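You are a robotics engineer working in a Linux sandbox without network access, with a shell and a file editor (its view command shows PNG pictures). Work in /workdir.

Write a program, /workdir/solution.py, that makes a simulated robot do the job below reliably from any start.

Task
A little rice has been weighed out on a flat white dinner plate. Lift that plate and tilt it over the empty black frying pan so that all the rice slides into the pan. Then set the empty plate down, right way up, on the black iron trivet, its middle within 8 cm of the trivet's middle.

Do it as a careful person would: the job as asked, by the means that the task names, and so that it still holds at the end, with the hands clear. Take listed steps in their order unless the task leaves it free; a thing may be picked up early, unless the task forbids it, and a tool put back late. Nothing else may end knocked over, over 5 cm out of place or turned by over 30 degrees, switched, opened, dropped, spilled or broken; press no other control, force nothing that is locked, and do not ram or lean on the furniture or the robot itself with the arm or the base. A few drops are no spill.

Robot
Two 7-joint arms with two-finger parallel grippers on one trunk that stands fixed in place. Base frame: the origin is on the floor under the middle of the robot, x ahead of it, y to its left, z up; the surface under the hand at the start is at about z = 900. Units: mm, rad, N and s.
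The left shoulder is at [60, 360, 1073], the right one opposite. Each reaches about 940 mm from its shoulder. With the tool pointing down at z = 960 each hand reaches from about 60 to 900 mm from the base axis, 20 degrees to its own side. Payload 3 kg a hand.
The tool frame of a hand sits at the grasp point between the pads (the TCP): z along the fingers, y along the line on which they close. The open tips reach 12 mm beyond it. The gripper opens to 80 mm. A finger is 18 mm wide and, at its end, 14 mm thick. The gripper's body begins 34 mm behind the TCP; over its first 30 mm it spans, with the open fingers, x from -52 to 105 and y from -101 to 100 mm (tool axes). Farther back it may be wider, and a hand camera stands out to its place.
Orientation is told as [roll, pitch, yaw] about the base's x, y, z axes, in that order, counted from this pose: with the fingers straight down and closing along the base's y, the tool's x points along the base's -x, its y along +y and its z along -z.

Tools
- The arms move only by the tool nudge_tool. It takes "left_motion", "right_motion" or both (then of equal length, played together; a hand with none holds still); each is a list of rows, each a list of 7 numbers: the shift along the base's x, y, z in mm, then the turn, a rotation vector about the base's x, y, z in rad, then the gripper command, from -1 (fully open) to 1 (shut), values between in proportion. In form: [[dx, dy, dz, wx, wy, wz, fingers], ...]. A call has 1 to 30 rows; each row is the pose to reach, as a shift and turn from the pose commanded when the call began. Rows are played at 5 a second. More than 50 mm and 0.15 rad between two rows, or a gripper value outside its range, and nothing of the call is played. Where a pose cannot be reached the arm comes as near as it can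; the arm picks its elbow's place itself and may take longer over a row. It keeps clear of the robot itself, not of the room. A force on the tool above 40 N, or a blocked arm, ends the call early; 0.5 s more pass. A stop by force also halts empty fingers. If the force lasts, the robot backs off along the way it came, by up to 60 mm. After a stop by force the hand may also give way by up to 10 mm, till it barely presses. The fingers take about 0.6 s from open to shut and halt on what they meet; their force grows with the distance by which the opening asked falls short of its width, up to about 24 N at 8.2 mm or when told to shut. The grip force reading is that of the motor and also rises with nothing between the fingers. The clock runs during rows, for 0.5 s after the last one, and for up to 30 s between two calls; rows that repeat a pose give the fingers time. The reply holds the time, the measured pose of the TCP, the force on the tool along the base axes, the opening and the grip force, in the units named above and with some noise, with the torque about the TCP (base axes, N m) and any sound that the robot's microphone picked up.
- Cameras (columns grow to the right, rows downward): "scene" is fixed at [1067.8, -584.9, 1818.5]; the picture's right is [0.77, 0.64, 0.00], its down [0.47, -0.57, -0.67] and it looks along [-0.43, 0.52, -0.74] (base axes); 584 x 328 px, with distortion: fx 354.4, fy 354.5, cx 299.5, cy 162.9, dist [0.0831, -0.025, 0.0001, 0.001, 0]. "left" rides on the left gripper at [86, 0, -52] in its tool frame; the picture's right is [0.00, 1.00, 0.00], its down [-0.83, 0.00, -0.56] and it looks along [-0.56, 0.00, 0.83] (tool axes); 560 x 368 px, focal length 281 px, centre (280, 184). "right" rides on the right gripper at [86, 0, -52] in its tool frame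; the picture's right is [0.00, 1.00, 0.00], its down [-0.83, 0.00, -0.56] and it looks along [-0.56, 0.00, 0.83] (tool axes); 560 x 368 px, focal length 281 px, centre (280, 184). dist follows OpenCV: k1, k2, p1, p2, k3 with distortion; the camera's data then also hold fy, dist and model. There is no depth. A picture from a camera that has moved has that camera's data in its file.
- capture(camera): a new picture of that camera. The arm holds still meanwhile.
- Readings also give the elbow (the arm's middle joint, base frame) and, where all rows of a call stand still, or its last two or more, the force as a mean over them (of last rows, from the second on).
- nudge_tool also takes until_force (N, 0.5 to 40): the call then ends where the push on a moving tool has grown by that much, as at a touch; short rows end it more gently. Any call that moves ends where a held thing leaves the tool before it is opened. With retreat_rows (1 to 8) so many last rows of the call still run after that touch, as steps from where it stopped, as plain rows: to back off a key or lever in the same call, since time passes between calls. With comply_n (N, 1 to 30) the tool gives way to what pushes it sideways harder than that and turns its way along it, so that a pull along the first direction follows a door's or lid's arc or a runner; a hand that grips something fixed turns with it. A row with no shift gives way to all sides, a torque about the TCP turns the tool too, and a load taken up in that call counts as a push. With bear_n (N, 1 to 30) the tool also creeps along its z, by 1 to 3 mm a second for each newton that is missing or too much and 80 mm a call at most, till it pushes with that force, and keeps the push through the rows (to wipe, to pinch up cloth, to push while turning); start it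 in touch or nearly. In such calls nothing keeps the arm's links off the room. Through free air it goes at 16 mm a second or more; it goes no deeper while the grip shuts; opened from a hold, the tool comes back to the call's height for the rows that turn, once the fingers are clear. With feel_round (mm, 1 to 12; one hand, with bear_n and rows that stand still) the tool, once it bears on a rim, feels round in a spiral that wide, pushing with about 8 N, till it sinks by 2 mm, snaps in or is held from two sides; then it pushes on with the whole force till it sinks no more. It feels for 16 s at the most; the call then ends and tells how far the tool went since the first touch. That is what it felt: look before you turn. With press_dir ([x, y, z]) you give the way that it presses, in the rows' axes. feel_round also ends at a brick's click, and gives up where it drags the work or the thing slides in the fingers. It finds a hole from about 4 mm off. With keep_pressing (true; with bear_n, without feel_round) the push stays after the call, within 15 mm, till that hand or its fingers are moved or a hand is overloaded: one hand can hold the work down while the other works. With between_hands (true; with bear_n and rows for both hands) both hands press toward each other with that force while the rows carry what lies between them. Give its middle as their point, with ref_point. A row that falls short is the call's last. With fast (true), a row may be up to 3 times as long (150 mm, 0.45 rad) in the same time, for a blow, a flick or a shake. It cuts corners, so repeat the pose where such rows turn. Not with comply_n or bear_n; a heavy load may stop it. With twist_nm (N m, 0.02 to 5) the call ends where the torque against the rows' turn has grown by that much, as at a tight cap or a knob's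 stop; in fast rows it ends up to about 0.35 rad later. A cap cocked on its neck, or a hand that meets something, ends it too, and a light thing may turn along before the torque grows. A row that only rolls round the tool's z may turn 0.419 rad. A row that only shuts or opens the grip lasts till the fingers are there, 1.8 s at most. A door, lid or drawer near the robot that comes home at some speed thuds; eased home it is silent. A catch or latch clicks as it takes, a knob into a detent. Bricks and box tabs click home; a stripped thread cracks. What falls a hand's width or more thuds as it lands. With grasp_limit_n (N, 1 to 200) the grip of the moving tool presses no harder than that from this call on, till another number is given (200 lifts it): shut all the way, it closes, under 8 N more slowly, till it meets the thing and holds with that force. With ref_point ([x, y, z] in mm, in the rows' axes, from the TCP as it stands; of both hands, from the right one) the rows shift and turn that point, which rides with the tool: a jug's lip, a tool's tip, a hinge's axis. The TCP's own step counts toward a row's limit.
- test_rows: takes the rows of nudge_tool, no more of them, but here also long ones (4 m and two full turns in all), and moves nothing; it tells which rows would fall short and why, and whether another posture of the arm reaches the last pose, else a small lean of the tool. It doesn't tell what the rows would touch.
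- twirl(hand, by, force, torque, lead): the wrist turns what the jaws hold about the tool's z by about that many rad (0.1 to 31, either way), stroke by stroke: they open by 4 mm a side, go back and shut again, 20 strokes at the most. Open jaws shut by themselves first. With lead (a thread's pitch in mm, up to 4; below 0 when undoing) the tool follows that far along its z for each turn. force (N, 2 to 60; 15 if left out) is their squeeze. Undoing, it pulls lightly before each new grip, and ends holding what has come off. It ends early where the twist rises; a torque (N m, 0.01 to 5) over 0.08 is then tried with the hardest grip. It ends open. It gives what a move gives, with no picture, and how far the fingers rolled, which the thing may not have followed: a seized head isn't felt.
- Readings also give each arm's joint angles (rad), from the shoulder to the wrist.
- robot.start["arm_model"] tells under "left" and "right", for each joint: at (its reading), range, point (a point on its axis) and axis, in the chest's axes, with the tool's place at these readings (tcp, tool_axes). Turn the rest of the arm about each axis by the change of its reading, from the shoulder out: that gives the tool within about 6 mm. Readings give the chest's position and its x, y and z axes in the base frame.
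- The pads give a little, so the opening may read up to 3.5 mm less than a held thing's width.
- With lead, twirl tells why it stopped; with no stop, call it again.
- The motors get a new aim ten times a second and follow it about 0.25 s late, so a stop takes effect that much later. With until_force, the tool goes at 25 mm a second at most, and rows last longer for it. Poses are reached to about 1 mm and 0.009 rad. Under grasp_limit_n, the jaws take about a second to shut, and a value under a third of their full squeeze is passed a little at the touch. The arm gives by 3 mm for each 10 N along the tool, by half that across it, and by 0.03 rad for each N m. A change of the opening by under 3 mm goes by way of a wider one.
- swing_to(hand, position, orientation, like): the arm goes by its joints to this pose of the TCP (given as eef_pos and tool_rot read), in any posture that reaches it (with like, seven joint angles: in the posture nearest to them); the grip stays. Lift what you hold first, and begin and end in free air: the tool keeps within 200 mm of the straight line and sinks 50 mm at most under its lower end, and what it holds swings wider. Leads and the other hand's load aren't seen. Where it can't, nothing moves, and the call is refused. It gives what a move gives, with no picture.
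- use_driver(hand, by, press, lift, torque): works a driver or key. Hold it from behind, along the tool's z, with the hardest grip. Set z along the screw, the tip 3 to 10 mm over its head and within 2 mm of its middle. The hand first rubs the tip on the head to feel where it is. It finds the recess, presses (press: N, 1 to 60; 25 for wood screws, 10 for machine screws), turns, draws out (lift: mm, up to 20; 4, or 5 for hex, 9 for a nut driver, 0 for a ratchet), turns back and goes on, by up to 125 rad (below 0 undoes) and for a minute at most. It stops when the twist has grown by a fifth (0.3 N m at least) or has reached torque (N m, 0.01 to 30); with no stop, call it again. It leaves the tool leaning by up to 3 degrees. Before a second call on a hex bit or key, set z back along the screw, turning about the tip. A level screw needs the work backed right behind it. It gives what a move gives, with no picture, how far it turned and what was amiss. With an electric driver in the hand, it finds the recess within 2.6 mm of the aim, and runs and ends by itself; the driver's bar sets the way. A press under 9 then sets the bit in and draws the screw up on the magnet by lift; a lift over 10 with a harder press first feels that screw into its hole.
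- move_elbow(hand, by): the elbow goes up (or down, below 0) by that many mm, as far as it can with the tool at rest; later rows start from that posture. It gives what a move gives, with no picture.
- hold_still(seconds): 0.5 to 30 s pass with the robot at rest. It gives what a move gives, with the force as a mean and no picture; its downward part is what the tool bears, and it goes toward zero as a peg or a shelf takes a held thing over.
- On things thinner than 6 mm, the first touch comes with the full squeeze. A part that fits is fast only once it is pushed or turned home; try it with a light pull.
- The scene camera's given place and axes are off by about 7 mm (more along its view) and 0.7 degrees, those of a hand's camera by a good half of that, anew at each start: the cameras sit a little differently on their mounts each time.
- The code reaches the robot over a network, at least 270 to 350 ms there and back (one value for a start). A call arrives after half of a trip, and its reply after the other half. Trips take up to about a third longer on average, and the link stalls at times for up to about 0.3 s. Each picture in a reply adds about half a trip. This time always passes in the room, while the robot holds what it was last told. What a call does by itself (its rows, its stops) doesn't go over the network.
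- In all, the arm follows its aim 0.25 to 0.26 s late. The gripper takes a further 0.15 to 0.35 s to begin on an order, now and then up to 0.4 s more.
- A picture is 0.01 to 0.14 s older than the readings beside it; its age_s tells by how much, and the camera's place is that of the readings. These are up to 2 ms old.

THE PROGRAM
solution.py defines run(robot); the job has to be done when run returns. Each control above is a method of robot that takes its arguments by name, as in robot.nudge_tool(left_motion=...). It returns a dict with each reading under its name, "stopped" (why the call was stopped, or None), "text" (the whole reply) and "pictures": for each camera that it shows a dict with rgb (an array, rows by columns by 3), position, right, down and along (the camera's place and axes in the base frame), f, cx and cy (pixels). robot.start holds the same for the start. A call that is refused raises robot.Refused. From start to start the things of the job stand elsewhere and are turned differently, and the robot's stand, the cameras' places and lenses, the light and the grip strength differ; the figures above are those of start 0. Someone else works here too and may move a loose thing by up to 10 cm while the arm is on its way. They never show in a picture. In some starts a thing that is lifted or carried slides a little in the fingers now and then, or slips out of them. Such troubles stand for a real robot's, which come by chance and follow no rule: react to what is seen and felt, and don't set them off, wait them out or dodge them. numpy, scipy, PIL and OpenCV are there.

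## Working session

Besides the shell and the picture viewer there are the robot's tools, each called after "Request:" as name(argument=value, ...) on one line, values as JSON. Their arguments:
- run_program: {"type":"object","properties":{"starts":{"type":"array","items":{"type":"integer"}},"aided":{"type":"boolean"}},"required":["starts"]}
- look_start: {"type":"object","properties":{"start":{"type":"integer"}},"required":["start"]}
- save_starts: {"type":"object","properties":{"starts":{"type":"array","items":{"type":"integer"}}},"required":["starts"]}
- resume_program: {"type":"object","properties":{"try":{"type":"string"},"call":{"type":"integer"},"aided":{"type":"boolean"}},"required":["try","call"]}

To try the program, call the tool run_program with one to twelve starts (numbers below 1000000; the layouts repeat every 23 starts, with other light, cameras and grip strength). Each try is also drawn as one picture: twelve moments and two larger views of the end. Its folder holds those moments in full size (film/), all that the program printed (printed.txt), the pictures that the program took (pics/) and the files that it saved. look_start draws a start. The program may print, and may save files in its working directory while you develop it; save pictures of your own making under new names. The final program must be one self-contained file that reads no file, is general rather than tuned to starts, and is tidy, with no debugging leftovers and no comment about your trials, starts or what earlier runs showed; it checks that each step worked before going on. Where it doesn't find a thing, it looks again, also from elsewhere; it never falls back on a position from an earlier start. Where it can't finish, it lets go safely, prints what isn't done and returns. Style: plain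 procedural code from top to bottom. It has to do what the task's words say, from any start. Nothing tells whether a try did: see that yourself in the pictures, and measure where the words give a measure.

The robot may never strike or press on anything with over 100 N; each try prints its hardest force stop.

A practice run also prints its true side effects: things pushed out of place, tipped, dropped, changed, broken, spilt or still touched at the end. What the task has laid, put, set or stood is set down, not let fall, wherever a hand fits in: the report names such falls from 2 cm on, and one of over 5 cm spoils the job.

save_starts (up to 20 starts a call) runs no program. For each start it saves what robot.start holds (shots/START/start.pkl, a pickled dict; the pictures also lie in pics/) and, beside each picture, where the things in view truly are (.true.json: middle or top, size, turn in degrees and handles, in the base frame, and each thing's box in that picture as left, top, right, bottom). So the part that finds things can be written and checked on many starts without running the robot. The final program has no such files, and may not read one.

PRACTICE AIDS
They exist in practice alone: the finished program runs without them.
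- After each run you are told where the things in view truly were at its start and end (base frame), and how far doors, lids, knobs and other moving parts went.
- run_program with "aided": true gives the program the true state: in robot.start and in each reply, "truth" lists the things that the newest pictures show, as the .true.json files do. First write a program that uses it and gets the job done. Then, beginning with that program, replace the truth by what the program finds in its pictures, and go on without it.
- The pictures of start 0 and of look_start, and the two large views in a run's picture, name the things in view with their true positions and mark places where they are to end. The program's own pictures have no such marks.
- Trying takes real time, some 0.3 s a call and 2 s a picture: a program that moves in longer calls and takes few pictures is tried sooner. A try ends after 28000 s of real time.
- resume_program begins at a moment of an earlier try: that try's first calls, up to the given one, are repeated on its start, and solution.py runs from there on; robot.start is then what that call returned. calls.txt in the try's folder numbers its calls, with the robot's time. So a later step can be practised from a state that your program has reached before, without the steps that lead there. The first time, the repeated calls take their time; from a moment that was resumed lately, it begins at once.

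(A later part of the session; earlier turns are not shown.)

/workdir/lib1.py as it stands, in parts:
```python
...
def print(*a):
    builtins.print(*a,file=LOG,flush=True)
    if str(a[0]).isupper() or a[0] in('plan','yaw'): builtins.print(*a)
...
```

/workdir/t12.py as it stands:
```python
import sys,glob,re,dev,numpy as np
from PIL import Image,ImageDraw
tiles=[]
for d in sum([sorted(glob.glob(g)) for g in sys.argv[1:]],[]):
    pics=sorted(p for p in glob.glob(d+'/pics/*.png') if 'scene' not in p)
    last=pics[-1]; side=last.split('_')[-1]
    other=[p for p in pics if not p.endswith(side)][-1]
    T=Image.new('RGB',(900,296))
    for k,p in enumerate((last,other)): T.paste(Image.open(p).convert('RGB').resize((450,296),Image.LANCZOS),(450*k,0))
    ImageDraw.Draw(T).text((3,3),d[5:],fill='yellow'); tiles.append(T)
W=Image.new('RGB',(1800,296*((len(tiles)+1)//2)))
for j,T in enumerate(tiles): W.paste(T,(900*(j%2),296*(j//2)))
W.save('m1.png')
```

View /workdir/m1.png

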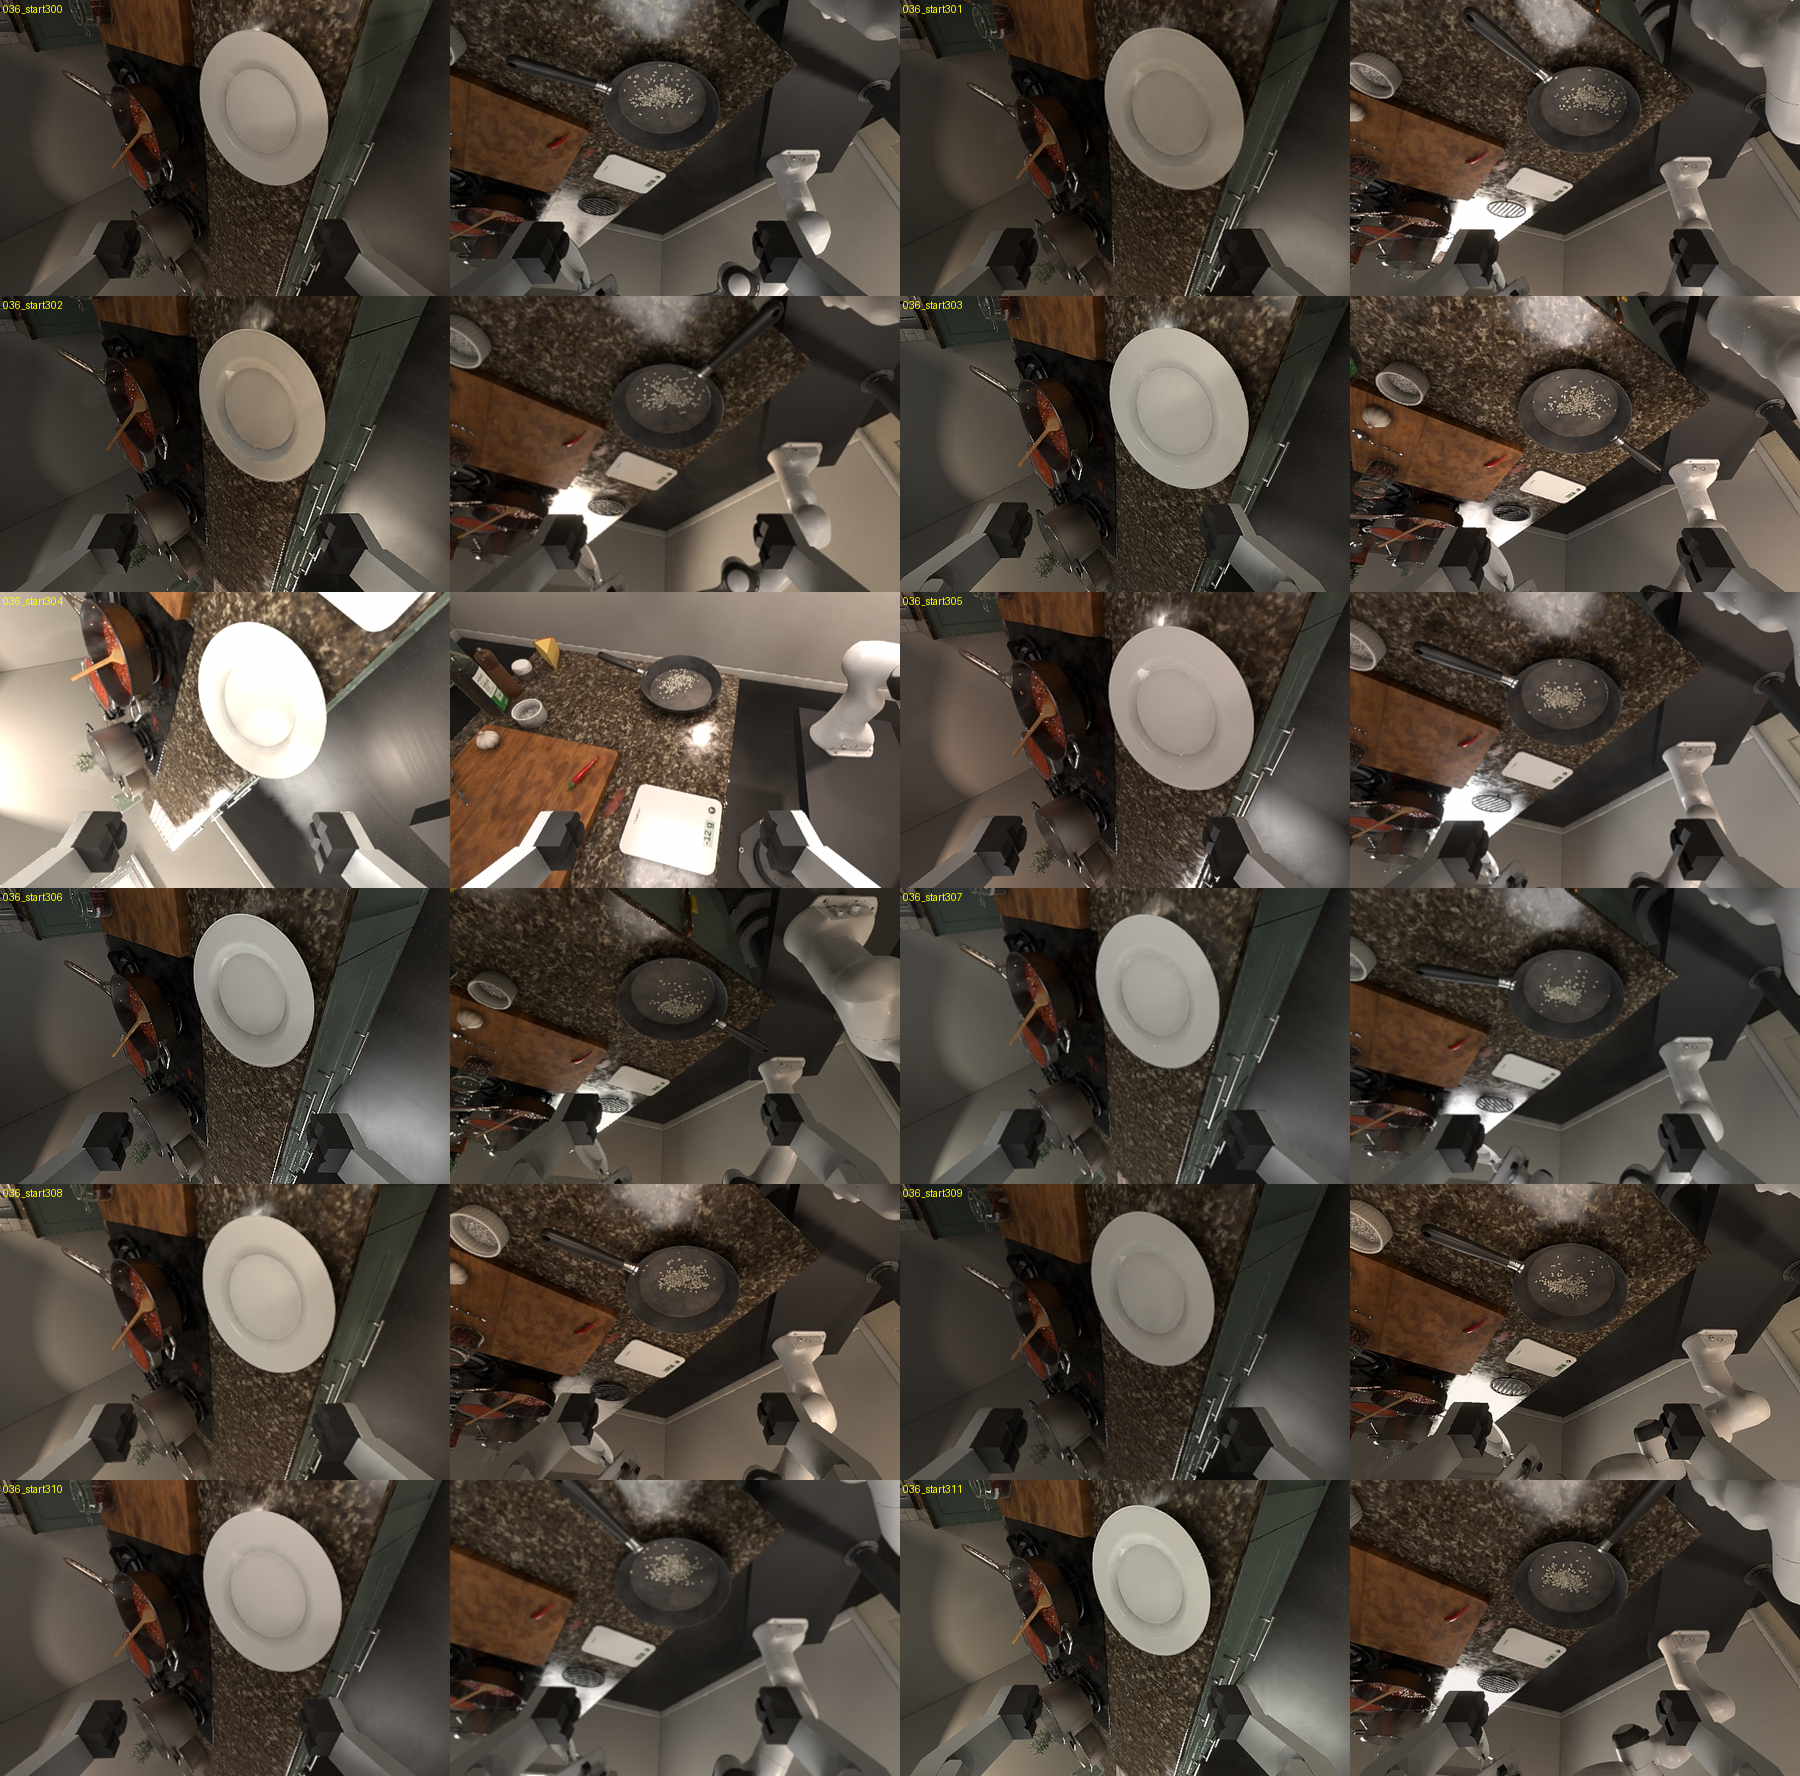

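Request:
run_program(starts=[312,313,314,315,316,317,318,319,320,321,322,327])

```text
start 312: the program ran to its end; ended at 99 s after 48 calls; force stops 0; side effects: none; picture: runs/037_start312/film.png
truly, at the start (base frame, mm): dinner plate middle [663.0, 115.0, 930.0], turned -135.0 degrees; frying pan middle [446.0, -290.0, 943.0], turned -62.0 degrees; trivet top [857.0, 311.0, 918.0], turned -19.0 degrees
truly, at the end (base frame, mm): dinner plate middle [848.0, 321.0, 930.0], turned -136.0 degrees; frying pan middle [446.0, -290.0, 943.0], turned -62.0 degrees; trivet top [857.0, 311.0, 918.0], turned -19.0 degrees; trivet middle [857.0, 311.0, 909.0], turned -19.0 degrees; kitchen scale middle [651.0, 127.0, 909.0], turned -135.0 degrees
truly, parts that move: kitchen scale tare button slides from 0 (shut) to 2 (open) mm: -0 at the start, -0 to -0 on the way, -0 at the end; left crockery cupboard door turns from 0 (shut) to 108 (open) degrees: 0 at the start, 0 to 0 on the way, 0 at the end
Done.

start 313: the program ran to its end; ended at 119 s after 53 calls; force stops 0; side effects: none; picture: runs/037_start313/film.png
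truly, at the start (base frame, mm): dinner plate middle [663.0, 115.0, 930.0], turned -135.0 degrees; frying pan middle [502.0, -247.0, 943.0], turned -33.0 degrees; trivet top [897.0, 322.0, 918.0], turned -145.0 degrees; kitchen scale middle [651.0, 127.0, 909.0], turned -135.0 degrees
truly, at the end (base frame, mm): dinner plate middle [870.0, 341.0, 930.0], turned -135.0 degrees; frying pan middle [502.0, -247.0, 943.0], turned -33.0 degrees; trivet top [897.0, 322.0, 918.0], turned -145.0 degrees; trivet middle [897.0, 322.0, 909.0], turned -145.0 degrees; kitchen scale middle [651.0, 127.0, 909.0], turned -135.0 degrees; kitchen scale tare button middle [551.0, 149.0, 919.0], slid to -0.0 (shut 0.0, open 2.0)
truly, parts that move: kitchen scale tare button slides from 0 (shut) to 2 (open) mm: -0 at the start, -0 to -0 on the way, -0 at the end; left crockery cupboard door turns from 0 (shut) to 108 (open) degrees: 0 at the start, 0 to 0 on the way, 0 at the end
Done.

start 314: the program ran to its end; ended at 97 s after 48 calls; force stops 0; side effects: none; picture: runs/037_start314/film.png
truly, at the start (base frame, mm): dinner plate middle [663.0, 115.0, 930.0], turned -135.0 degrees; frying pan middle [365.0, -182.0, 943.0], turned -127.0 degrees; trivet top [894.0, 328.0, 918.0], turned -19.0 degrees; chilli middle [785.0, -106.0, 939.0], turned 25.0 degrees; kitchen scale middle [651.0, 127.0, 909.0], turned -135.0 degrees
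truly, at the end (base frame, mm): dinner plate middle [881.0, 340.0, 930.0], turned -133.0 degrees; frying pan middle [365.0, -182.0, 943.0], turned -127.0 degrees; trivet top [894.0, 328.0, 918.0], turned -19.0 degrees; trivet middle [894.0, 328.0, 909.0], turned -19.0 degrees; kitchen scale middle [651.0, 127.0, 909.0], turned -135.0 degrees
truly, parts that move: kitchen scale tare button slides from 0 (shut) to 2 (open) mm: -0 at the start, -0 to -0 on the way, -0 at the end; left crockery cupboard door turns from 0 (shut) to 108 (open) degrees: 0 at the start, 0 to 0 on the way, 0 at the end
Done.

start 315: the program ran to its end; ended at 161 s after 80 calls; force stops 0; side effects: none; picture: runs/037_start315/film.png
truly, at the start (base frame, mm): dinner plate middle [734.0, 115.0, 930.0], turned -135.0 degrees; frying pan middle [614.0, -246.0, 943.0], turned -45.0 degrees; trivet top [973.0, 331.0, 918.0], turned 55.0 degrees; kitchen scale middle [721.0, 127.0, 909.0], turned -135.0 degrees; chilli middle [856.0, -106.0, 939.0], turned 25.0 degrees
truly, at the end (base frame, mm): dinner plate middle [956.0, 342.0, 930.0], turned -128.0 degrees; frying pan middle [614.0, -246.0, 943.0], turned -45.0 degrees; trivet top [973.0, 331.0, 918.0], turned 55.0 degrees; trivet middle [973.0, 331.0, 909.0], turned 55.0 degrees; kitchen scale middle [721.0, 127.0, 909.0], turned -135.0 degrees
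truly, parts that move: kitchen scale tare button slides from 0 (shut) to 2 (open) mm: -0 at the start, -0 to -0 on the way, -0 at the end; left crockery cupboard door turns from 0 (shut) to 108 (open) degrees: 0 at the start, 0 to 0 on the way, 0 at the end
Taking the plate anew: the plate slid in the fingers.
Done.

start 316: the program ran to its end; ended at 104 s after 48 calls; force stops 0; side effects: none; picture: runs/037_start316/film.png
truly, at the start (base frame, mm): dinner plate middle [699.0, 79.0, 930.0], turned -135.0 degrees; frying pan middle [578.0, -281.0, 943.0], turned -45.0 degrees; trivet top [924.0, 275.0, 918.0], turned -30.0 degrees; kitchen scale middle [686.0, 92.0, 909.0], turned -135.0 degrees; chilli middle [820.0, -141.0, 939.0], turned 25.0 degrees
truly, at the end (base frame, mm): dinner plate middle [890.0, 307.0, 930.0], turned -135.0 degrees; frying pan middle [578.0, -281.0, 943.0], turned -45.0 degrees; trivet top [924.0, 275.0, 918.0], turned -30.0 degrees; trivet middle [924.0, 275.0, 909.0], turned -30.0 degrees; kitchen scale middle [686.0, 92.0, 909.0], turned -135.0 degrees
truly, parts that move: kitchen scale tare button slides from 0 (shut) to 2 (open) mm: -0 at the start, -0 to -0 on the way, -0 at the end; left crockery cupboard door turns from 0 (shut) to 108 (open) degrees: 0 at the start, 0 to 0 on the way, 0 at the end
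Done.

start 317: the program ran to its end; ended at 102 s after 48 calls; force stops 0; side effects: none; picture: runs/037_start317/film.png
truly, at the start (base frame, mm): dinner plate middle [699.0, 79.0, 930.0], turned -135.0 degrees; frying pan middle [404.0, -230.0, 943.0], turned -139.0 degrees; trivet top [910.0, 272.0, 918.0], turned 56.0 degrees; chilli middle [820.0, -141.0, 939.0], turned 25.0 degrees
truly, at the end (base frame, mm): dinner plate middle [905.0, 291.0, 930.0], turned -126.0 degrees; frying pan middle [404.0, -230.0, 943.0], turned -139.0 degrees; trivet top [910.0, 272.0, 918.0], turned 56.0 degrees; trivet middle [910.0, 272.0, 909.0], turned 56.0 degrees; kitchen scale middle [686.0, 92.0, 909.0], turned -135.0 degrees
truly, parts that move: kitchen scale tare button slides from 0 (shut) to 2 (open) mm: -0 at the start, -0 to -0 on the way, -0 at the end; left crockery cupboard door turns from 0 (shut) to 108 (open) degrees: 0 at the start, 0 to 0 on the way, 0 at the end
Done.

start 318: the program ran to its end; ended at 146 s after 72 calls; force stops 0; side effects: none; picture: runs/037_start318/film.png
truly, at the start (base frame, mm): dinner plate middle [663.0, 115.0, 930.0], turned -135.0 degrees; frying pan middle [543.0, -246.0, 943.0], turned -45.0 degrees; trivet top [858.0, 366.0, 918.0], turned 97.0 degrees; chilli middle [785.0, -106.0, 939.0], turned 25.0 degrees; kitchen scale middle [651.0, 127.0, 909.0], turned -135.0 degrees
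truly, at the end (base frame, mm): dinner plate middle [856.0, 371.0, 930.0], turned -135.0 degrees; frying pan middle [543.0, -246.0, 943.0], turned -45.0 degrees; trivet top [858.0, 366.0, 918.0], turned 97.0 degrees; trivet middle [858.0, 366.0, 909.0], turned 97.0 degrees; kitchen scale middle [651.0, 127.0, 909.0], turned -135.0 degrees
truly, parts that move: kitchen scale tare button slides from 0 (shut) to 2 (open) mm: -0 at the start, -0 to -0 on the way, -0 at the end; left crockery cupboard door turns from 0 (shut) to 108 (open) degrees: 0 at the start, 0 to 0 on the way, 0 at the end
Taking the plate anew: the plate slid in the fingers.
Done.

start 319: the program ran to its end; ended at 107 s after 49 calls; force stops 0; side effects: none; picture: runs/037_start319/film.png
truly, at the start (base frame, mm): dinner plate middle [699.0, 79.0, 930.0], turned -135.0 degrees; frying pan middle [522.0, -348.0, 943.0], turned -43.0 degrees; trivet top [866.0, 301.0, 918.0], turned -59.0 degrees; chilli middle [820.0, -141.0, 939.0], turned 25.0 degrees; kitchen scale middle [686.0, 92.0, 909.0], turned -135.0 degrees
truly, at the end (base frame, mm): dinner plate middle [863.0, 302.0, 930.0], turned -136.0 degrees; frying pan middle [522.0, -348.0, 943.0], turned -43.0 degrees; trivet top [866.0, 301.0, 918.0], turned -59.0 degrees; trivet middle [866.0, 301.0, 909.0], turned -59.0 degrees; kitchen scale middle [686.0, 92.0, 909.0], turned -135.0 degrees
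truly, parts that move: kitchen scale tare button slides from 0 (shut) to 2 (open) mm: -0 at the start, -0 to -0 on the way, -0 at the end; left crockery cupboard door turns from 0 (shut) to 108 (open) degrees: 0 at the start, 0 to 0 on the way, 0 at the end
Done.

start 320: the program ran to its end; ended at 98 s after 52 calls; force stops 0; side effects: none; picture: runs/037_start320/film.png
truly, at the start (base frame, mm): dinner plate middle [734.0, 115.0, 930.0], turned -135.0 degrees; frying pan middle [543.0, -247.0, 943.0], turned -31.0 degrees; trivet top [984.0, 356.0, 918.0], turned 159.0 degrees; kitchen scale tare button middle [622.0, 149.0, 919.0], slid to -0.0 (shut 0.0, open 2.0); kitchen scale middle [721.0, 127.0, 909.0], turned -135.0 degrees
truly, at the end (base frame, mm): dinner plate middle [968.0, 359.0, 930.0], turned -135.0 degrees; frying pan middle [543.0, -247.0, 943.0], turned -31.0 degrees; trivet top [984.0, 356.0, 918.0], turned 159.0 degrees; trivet middle [984.0, 356.0, 909.0], turned 159.0 degrees; kitchen scale middle [721.0, 127.0, 909.0], turned -135.0 degrees
truly, parts that move: kitchen scale tare button slides from 0 (shut) to 2 (open) mm: -0 at the start, -0 to -0 on the way, -0 at the end; left crockery cupboard door turns from 0 (shut) to 108 (open) degrees: 0 at the start, 0 to 0 on the way, 0 at the end
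Done.

start 321: the program ran to its end; ended at 103 s after 52 calls; force stops 0; side effects: none; picture: runs/037_start321/film.png
truly, at the start (base frame, mm): dinner plate middle [734.0, 115.0, 930.0], turned -135.0 degrees; frying pan middle [566.0, -234.0, 943.0], turned -57.0 degrees; trivet top [955.0, 349.0, 918.0], turned 99.0 degrees; chilli middle [856.0, -106.0, 939.0], turned 25.0 degrees; kitchen scale middle [721.0, 127.0, 909.0], turned -135.0 degrees
truly, at the end (base frame, mm): dinner plate middle [955.0, 362.0, 930.0], turned -136.0 degrees; frying pan middle [566.0, -234.0, 943.0], turned -57.0 degrees; trivet top [955.0, 349.0, 918.0], turned 99.0 degrees; trivet middle [955.0, 349.0, 909.0], turned 99.0 degrees; kitchen scale middle [721.0, 127.0, 909.0], turned -135.0 degrees
truly, parts that move: kitchen scale tare button slides from 0 (shut) to 2 (open) mm: -0 at the start, -0 to -0 on the way, -0 at the end; left crockery cupboard door turns from 0 (shut) to 108 (open) degrees: 0 at the start, 0 to 0 on the way, 0 at the end
Done.

start 322: the program ran to its end; ended at 101 s after 48 calls; force stops 0; side effects: none; picture: runs/037_start322/film.png
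truly, at the start (base frame, mm): dinner plate middle [663.0, 115.0, 930.0], turned -135.0 degrees; frying pan middle [543.0, -246.0, 943.0], turned -45.0 degrees; trivet top [870.0, 347.0, 918.0], turned 92.0 degrees; kitchen scale middle [651.0, 127.0, 909.0], turned -135.0 degrees; chilli middle [785.0, -106.0, 939.0], turned 25.0 degrees
truly, at the end (base frame, mm): dinner plate middle [868.0, 345.0, 930.0], turned -135.0 degrees; frying pan middle [543.0, -246.0, 943.0], turned -45.0 degrees; trivet top [870.0, 347.0, 918.0], turned 92.0 degrees; trivet middle [870.0, 347.0, 909.0], turned 92.0 degrees; kitchen scale tare button middle [551.0, 149.0, 919.0], slid to -0.0 (shut 0.0, open 2.0); kitchen scale middle [651.0, 127.0, 909.0], turned -135.0 degrees
truly, parts that move: kitchen scale tare button slides from 0 (shut) to 2 (open) mm: -0 at the start, -0 to -0 on the way, -0 at the end; left crockery cupboard door turns from 0 (shut) to 108 (open) degrees: 0 at the start, 0 to 0 on the way, 0 at the end
Done.

start 327: the program ran to its end; ended at 111 s after 67 calls; force stops 0; side effects: none; picture: runs/037_start327/film.png
truly, at the start (base frame, mm): dinner plate middle [588.0, 150.0, 930.0], turned -90.0 degrees; frying pan middle [739.0, -327.0, 943.0], turned -6.0 degrees; trivet top [532.0, 426.0, 918.0], turned -102.0 degrees; trivet middle [532.0, 426.0, 909.0], turned -102.0 degrees; kitchen scale middle [570.0, 150.0, 909.0], turned -90.0 degrees
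truly, at the end (base frame, mm): dinner plate middle [548.0, 423.0, 930.0], turned -79.0 degrees; frying pan middle [739.0, -327.0, 943.0], turned -6.0 degrees; trivet top [532.0, 426.0, 918.0], turned -102.0 degrees; kitchen scale tare button middle [484.0, 95.0, 919.0], slid to -0.0 (shut 0.0, open 2.0); kitchen scale middle [570.0, 150.0, 909.0], turned -90.0 degrees
truly, parts that move: kitchen scale tare button slides from 0 (shut) to 2 (open) mm: -0 at the start, -0 to -0 on the way, -0 at the end; left crockery cupboard door turns from 0 (shut) to 108 (open) degrees: 0 at the start, 0 to 0 on the way, 0 at the end
Done.
```

```bash
cd /workdir && python3 t12.py 'runs/037_*' && for s in 315 318; do echo == $s; cut -c1-60 runs/037_start$s/calls.txt | sed -n 15,48p | tr '\n' ';'; echo; ls runs/037_start$s/pics | grep png | tr '\n' ' '; done
```

```text
== 315
15 31.9 s nudge_tool;16 33.8 s nudge_tool;17 36.5 s nudge_tool;18 39.2 s nudge_tool;19 39.6 s capture;20 40.6 s test_rows;21 43.7 s nudge_tool;22 44.1 s capture;23 48.9 s nudge_tool;24 53.9 s nudge_tool;25 55.5 s nudge_tool;26 57.7 s nudge_tool;27 59.9 s nudge_tool;28 62.2 s nudge_tool;29 62.5 s test_rows;30 64.6 s nudge_tool;31 67.5 s nudge_tool;32 67.9 s capture;33 68.4 s capture;34 69.0 s capture;35 72.8 s nudge_tool;36 73.2 s capture;37 73.7 s capture;38 76.9 s nudge_tool;39 78.8 s nudge_tool;40 81.1 s nudge_tool;41 83.0 s nudge_tool;42 84.5 s nudge_tool;43 86.7 s nudge_tool;44 89.3 s nudge_tool;45 92.0 s nudge_tool;46 94.9 s nudge_tool;47 95.2 s capture;48 96.2 s test_rows;
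000_left.png 000_right.png 000_scene.png 005_right.png 007_scene.png 008_left.png 010_right.png 011_scene.png 024_right.png 027_right.png 041_right.png 042_scene.png 043_left.png 045_right.png 046_scene.png 059_right.png 063_right.png 065_right.png 074_right.png 082_left.png 083_scene.png 084_right.png 099_left.png == 318
15 30.4 s nudge_tool;16 33.0 s nudge_tool;17 35.7 s nudge_tool;18 38.4 s nudge_tool;19 38.8 s capture;20 44.4 s nudge_tool;21 46.6 s nudge_tool;22 48.1 s nudge_tool;23 50.7 s nudge_tool;24 53.0 s nudge_tool;25 53.4 s test_rows;26 55.5 s nudge_tool;27 58.3 s nudge_tool;28 58.7 s capture;29 59.3 s capture;30 59.8 s capture;31 63.3 s nudge_tool;32 63.9 s capture;33 64.4 s capture;34 67.5 s nudge_tool;35 69.2 s nudge_tool;36 71.1 s nudge_tool;37 73.0 s nudge_tool;38 74.5 s nudge_tool;39 76.5 s nudge_tool;40 78.4 s nudge_tool;41 81.1 s nudge_tool;42 83.8 s nudge_tool;43 84.2 s capture;44 85.1 s test_rows;45 88.1 s nudge_tool;46 88.5 s capture;47 92.2 s nudge_tool;48 92.6 s capture;
000_left.png 000_right.png 000_scene.png 005_right.png 006_scene.png 007_left.png 009_right.png 010_scene.png 023_right.png 035_right.png 036_scene.png 037_left.png 039_right.png 040_scene.png 053_right.png 056_right.png 059_right.png 068_right.png 074_left.png 075_scene.png 076_right.png 089_left.png 
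```

View /workdir/m1.png

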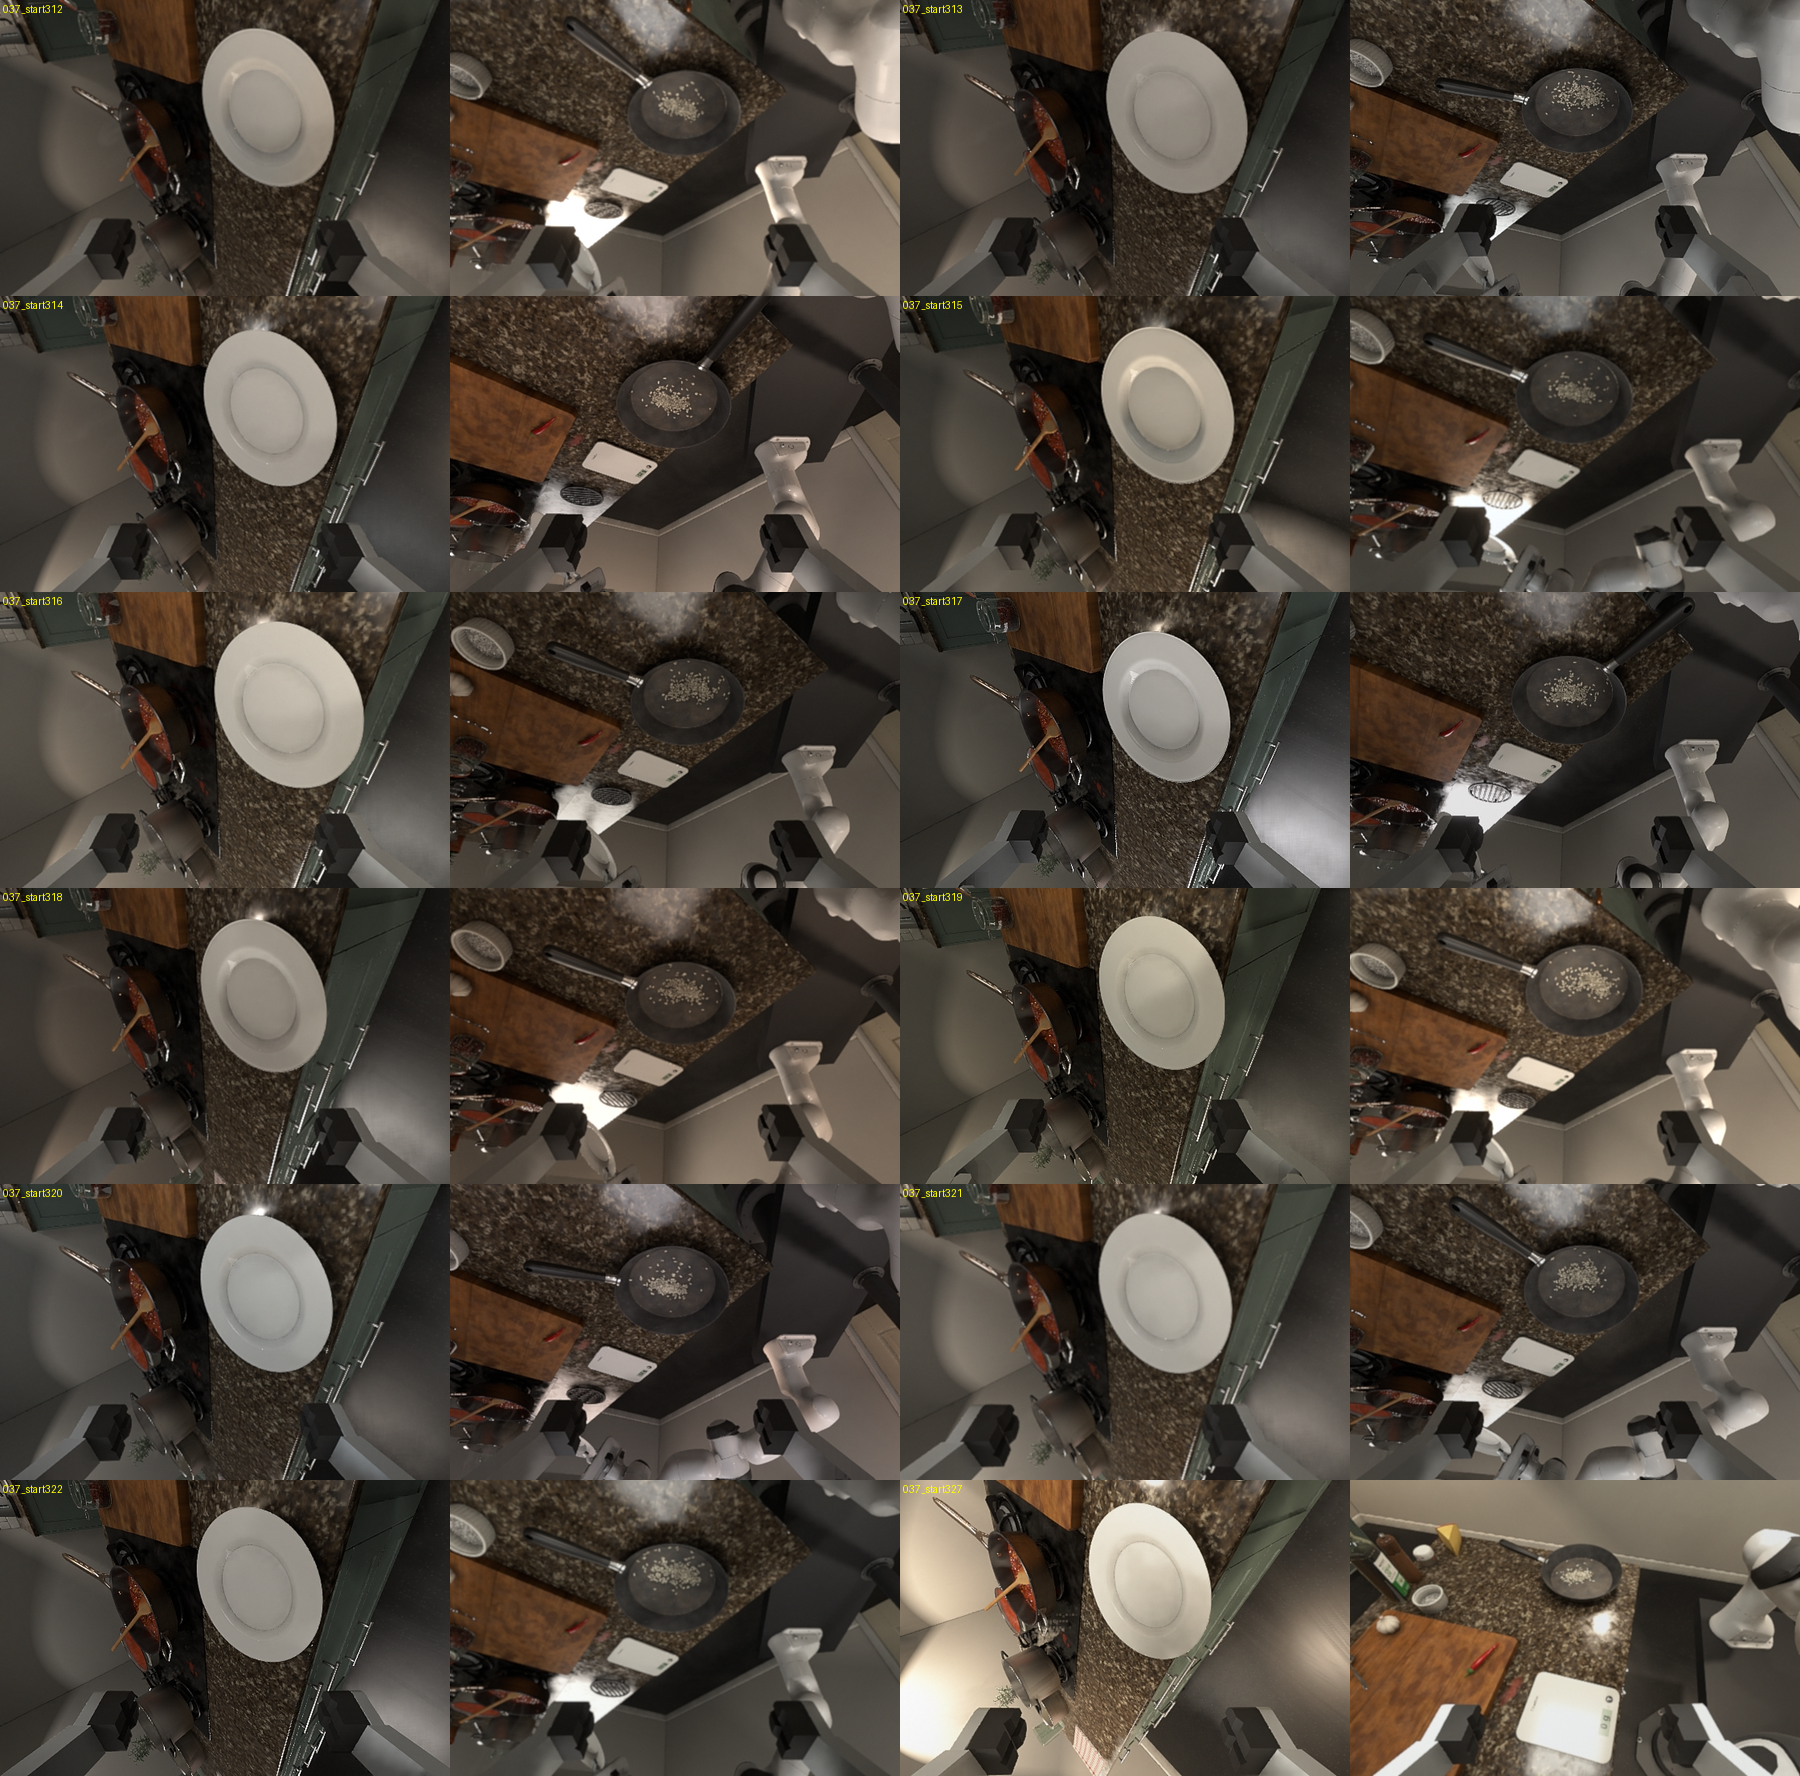

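View /workdir/runs/037_start315/film.png

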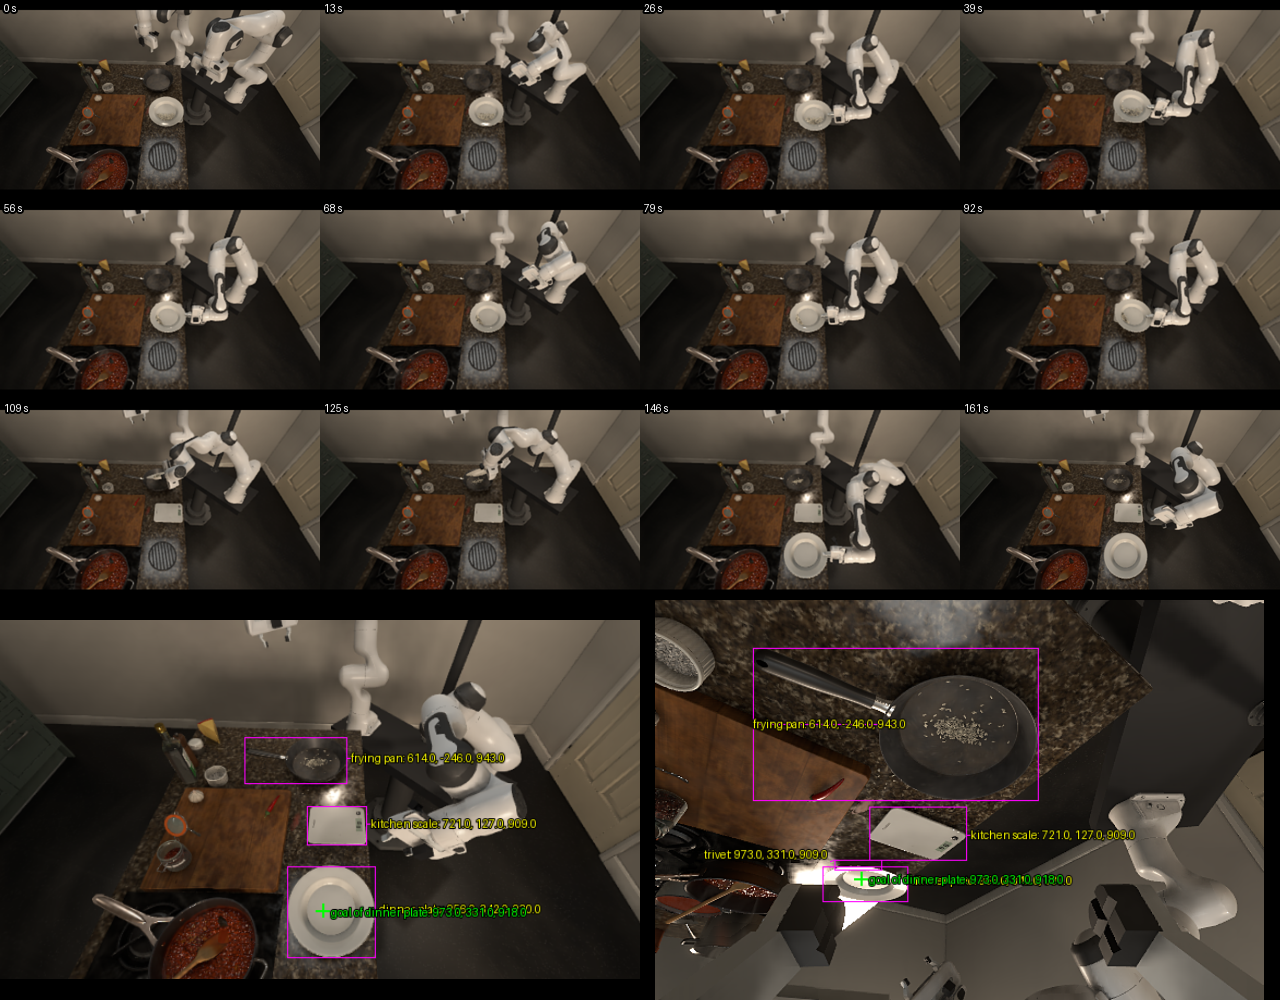

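View /workdir/runs/037_start318/film.png

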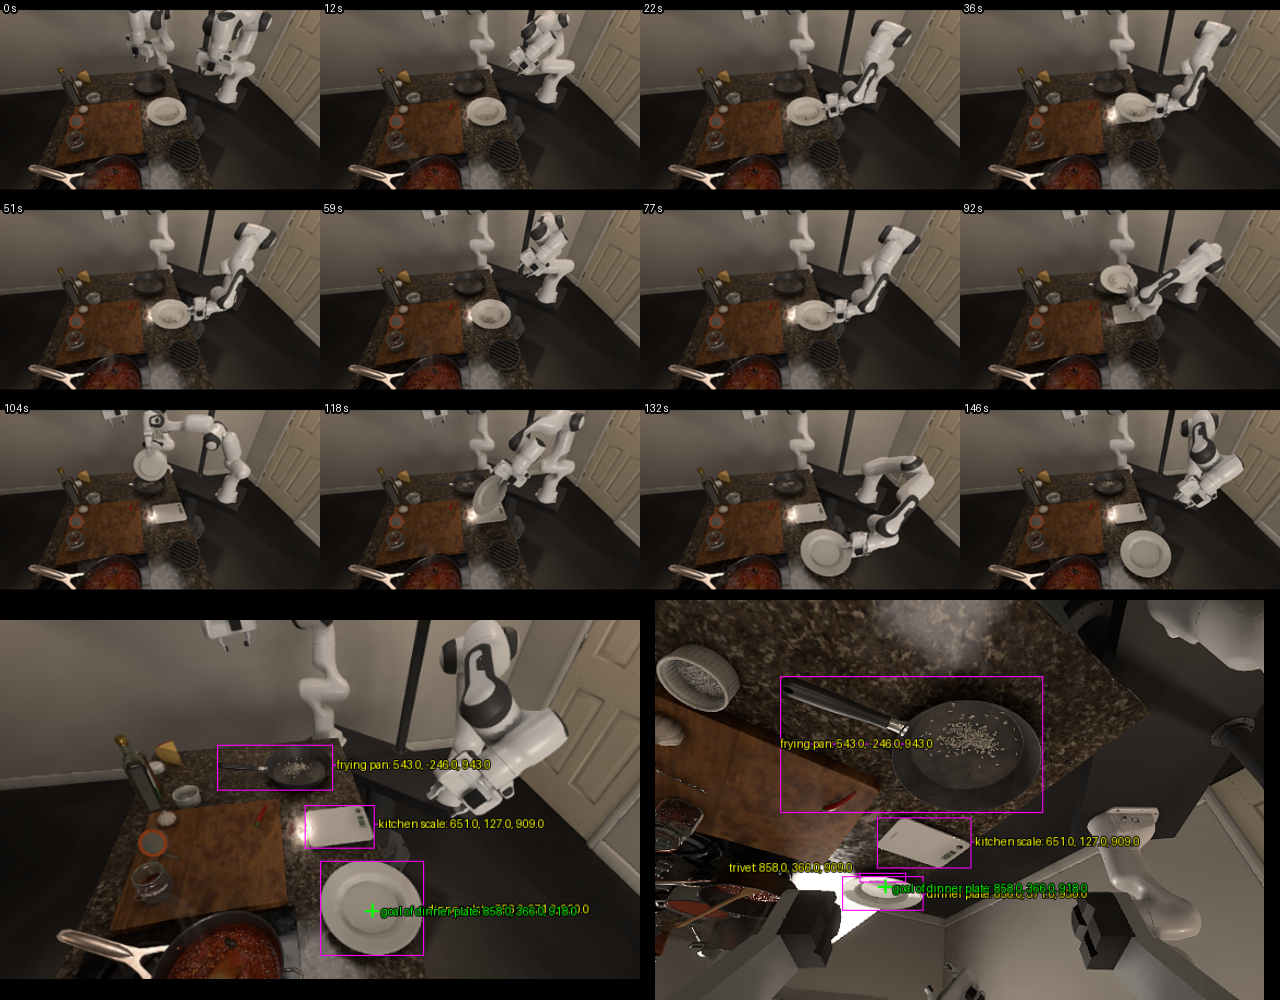

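```bash
cd /workdir && python3 - <<'EOF'
from PIL import Image,ImageDraw
fs=[('315','008_left',(200,20,470,290)),('315','027_right',(130,110,390,368)),('315','043_left',(200,20,470,290)),
    ('318','007_left',(200,20,470,290)),('318','023_right',(130,110,390,368)),('318','037_left',(200,20,470,290))]
W=Image.new('RGB',(1680,1120))
for j,(s,n,b) in enumerate(fs):
    im=Image.open(f'runs/037_start{s}/pics/{n}.png').convert('RGB').crop(b).resize((560,560),Image.BICUBIC)
    ImageDraw.Draw(im).text((3,3),s+' '+n,fill='yellow'); W.paste(im,(560*(j%3),560*(j//3)))
W.save('m0.png')
EOF
python3 - <<'EOF'
import ast,re
s=open('/workdir/solution.py').read(); t=ast.parse(s)
names=[n.id for n in ast.walk(t) if isinstance(n,ast.Name)]
print('unused defs',[n.name for n in t.body if isinstance(n,(ast.FunctionDef,ast.ClassDef)) and n.name not in names and n.name!='run'])
print('unused consts',sorted({n for n in names if n.isupper() and names.count(n)<2}))
print('suspect',re.findall(r'open\(|truth|pickle|import os|\.save|imwrite',s))
print(len(s.splitlines()),'lines')
EOF
grep -n "#" solution.py
```

```text
unused defs []
unused consts []
suspect []
787 lines
17:STAND_TOP = COUNTER + 18.0  # top of the scale and of the trivet
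21:CELL = 3.0  # of the maps of the counter
22:EDGE_BLUR = 5.0  # the stone's colour bleeds this far past its edge
31:PALM = 34.0  # from the grasp point back to the gripper's body
32:FAR_LIP = 2 * PLATE_RADIUS - PALM  # from the grasp point to the far side of a plate held at full depth
33:CARRY_HEIGHT = COUNTER + 141  # just enough for the gripper's body to pass over the scale
34:LEVEL_PITCH = -6  # makes up for the droop of the plate in the fingers
35:EMPTY_PITCHES = (52, 40, 25)  # the empty plate is carried as steep as reach allows: it levers less on the fingers
37:# Ways to pour, best first: steepest pitch, turn from the arm's line, further turn as the plate hangs (all degrees),
38:# and how far the lip stays short of the pan's middle.
67:# ---------------------------------------------------------------- seeing
140:# The three maps are scaled so that chance likenesses stay under about 1.
293:    china = percentile_filter(view, 30, (1, 41), mode="wrap")  # the plain glaze, without its glints
297:# ---------------------------------------------------------------- moving
417:# ---------------------------------------------------------------- the steps
528:    # The plate's foot is steered to the left, past the scale's button.
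```

View /workdir/m0.png

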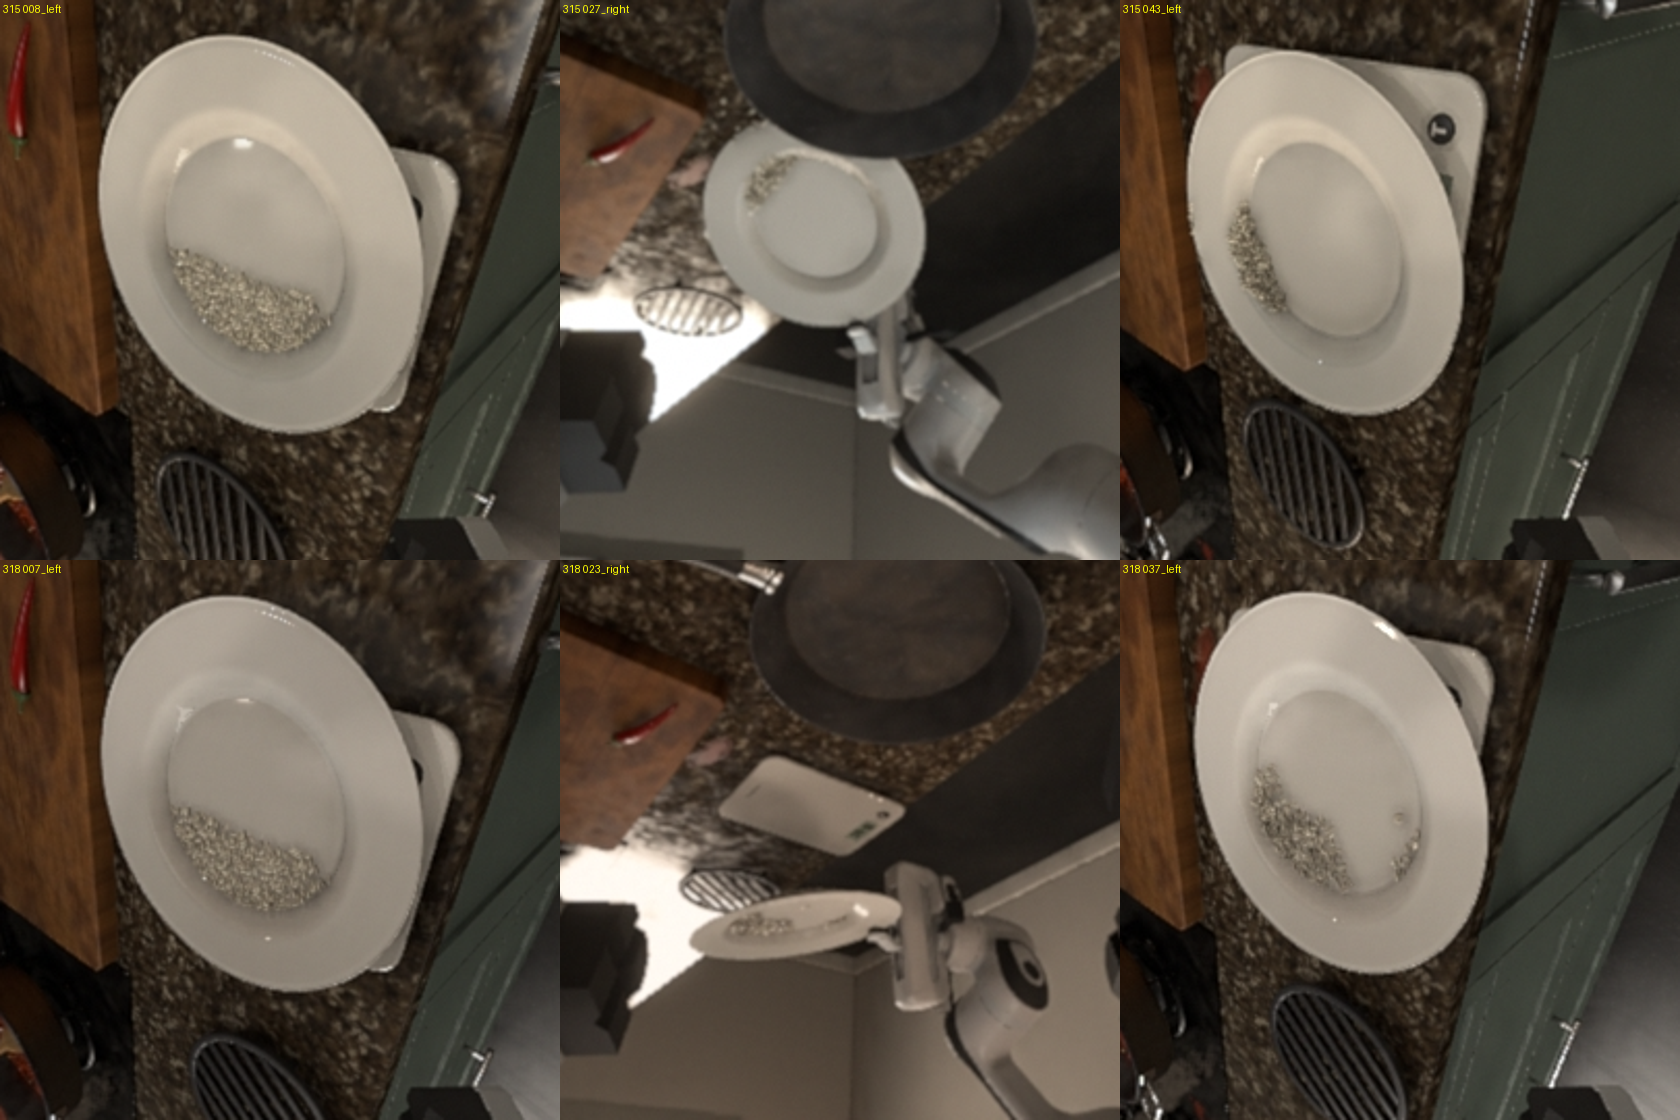

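```bash
cd /workdir && cat > t28.py <<'EOF'
import sys,glob,numpy as np,cv2
from PIL import Image,ImageDraw
tiles=[]
for d in sum([sorted(glob.glob(g)) for g in sys.argv[1:]],[]):
    pics=sorted(p for p in glob.glob(d+'/pics/*.png') if 'scene' not in p and '/000_' not in p)
    side=pics[-1].split('_')[-1]; w=[p for p in pics if not p.endswith(side)]
    a,b=(np.log(np.asarray(Image.open(p).convert('L'),np.float32)+12) for p in (w[0],w[-1]))
    hp=lambda v:cv2.GaussianBlur(v,(0,0),0.7)-cv2.GaussianBlur(v,(0,0),4)
    diff=(hp(b)-cv2.dilate(hp(a),np.ones((2,2)))).clip(0)
    base=np.asarray(Image.open(w[-1]).convert('RGB'),np.float32)*0.6
    base[...,1]+= (diff>0.12)*200
    im=Image.fromarray(base.clip(0,255).astype('uint8')).crop((110,20,410,270)).resize((450,375),Image.BICUBIC)
    ImageDraw.Draw(im).text((3,3),d[5:],fill='yellow'); tiles.append(im)
W=Image.new('RGB',(1800,375*((len(tiles)+3)//4)))
for j,T in enumerate(tiles): W.paste(T,(450*(j%4),375*(j//4)))
W.save('m0.png')
EOF
python3 t28.py 'runs/036_*' && cp m0.png m2.png && python3 t28.py 'runs/037_*'
```

```text
(no output)
```

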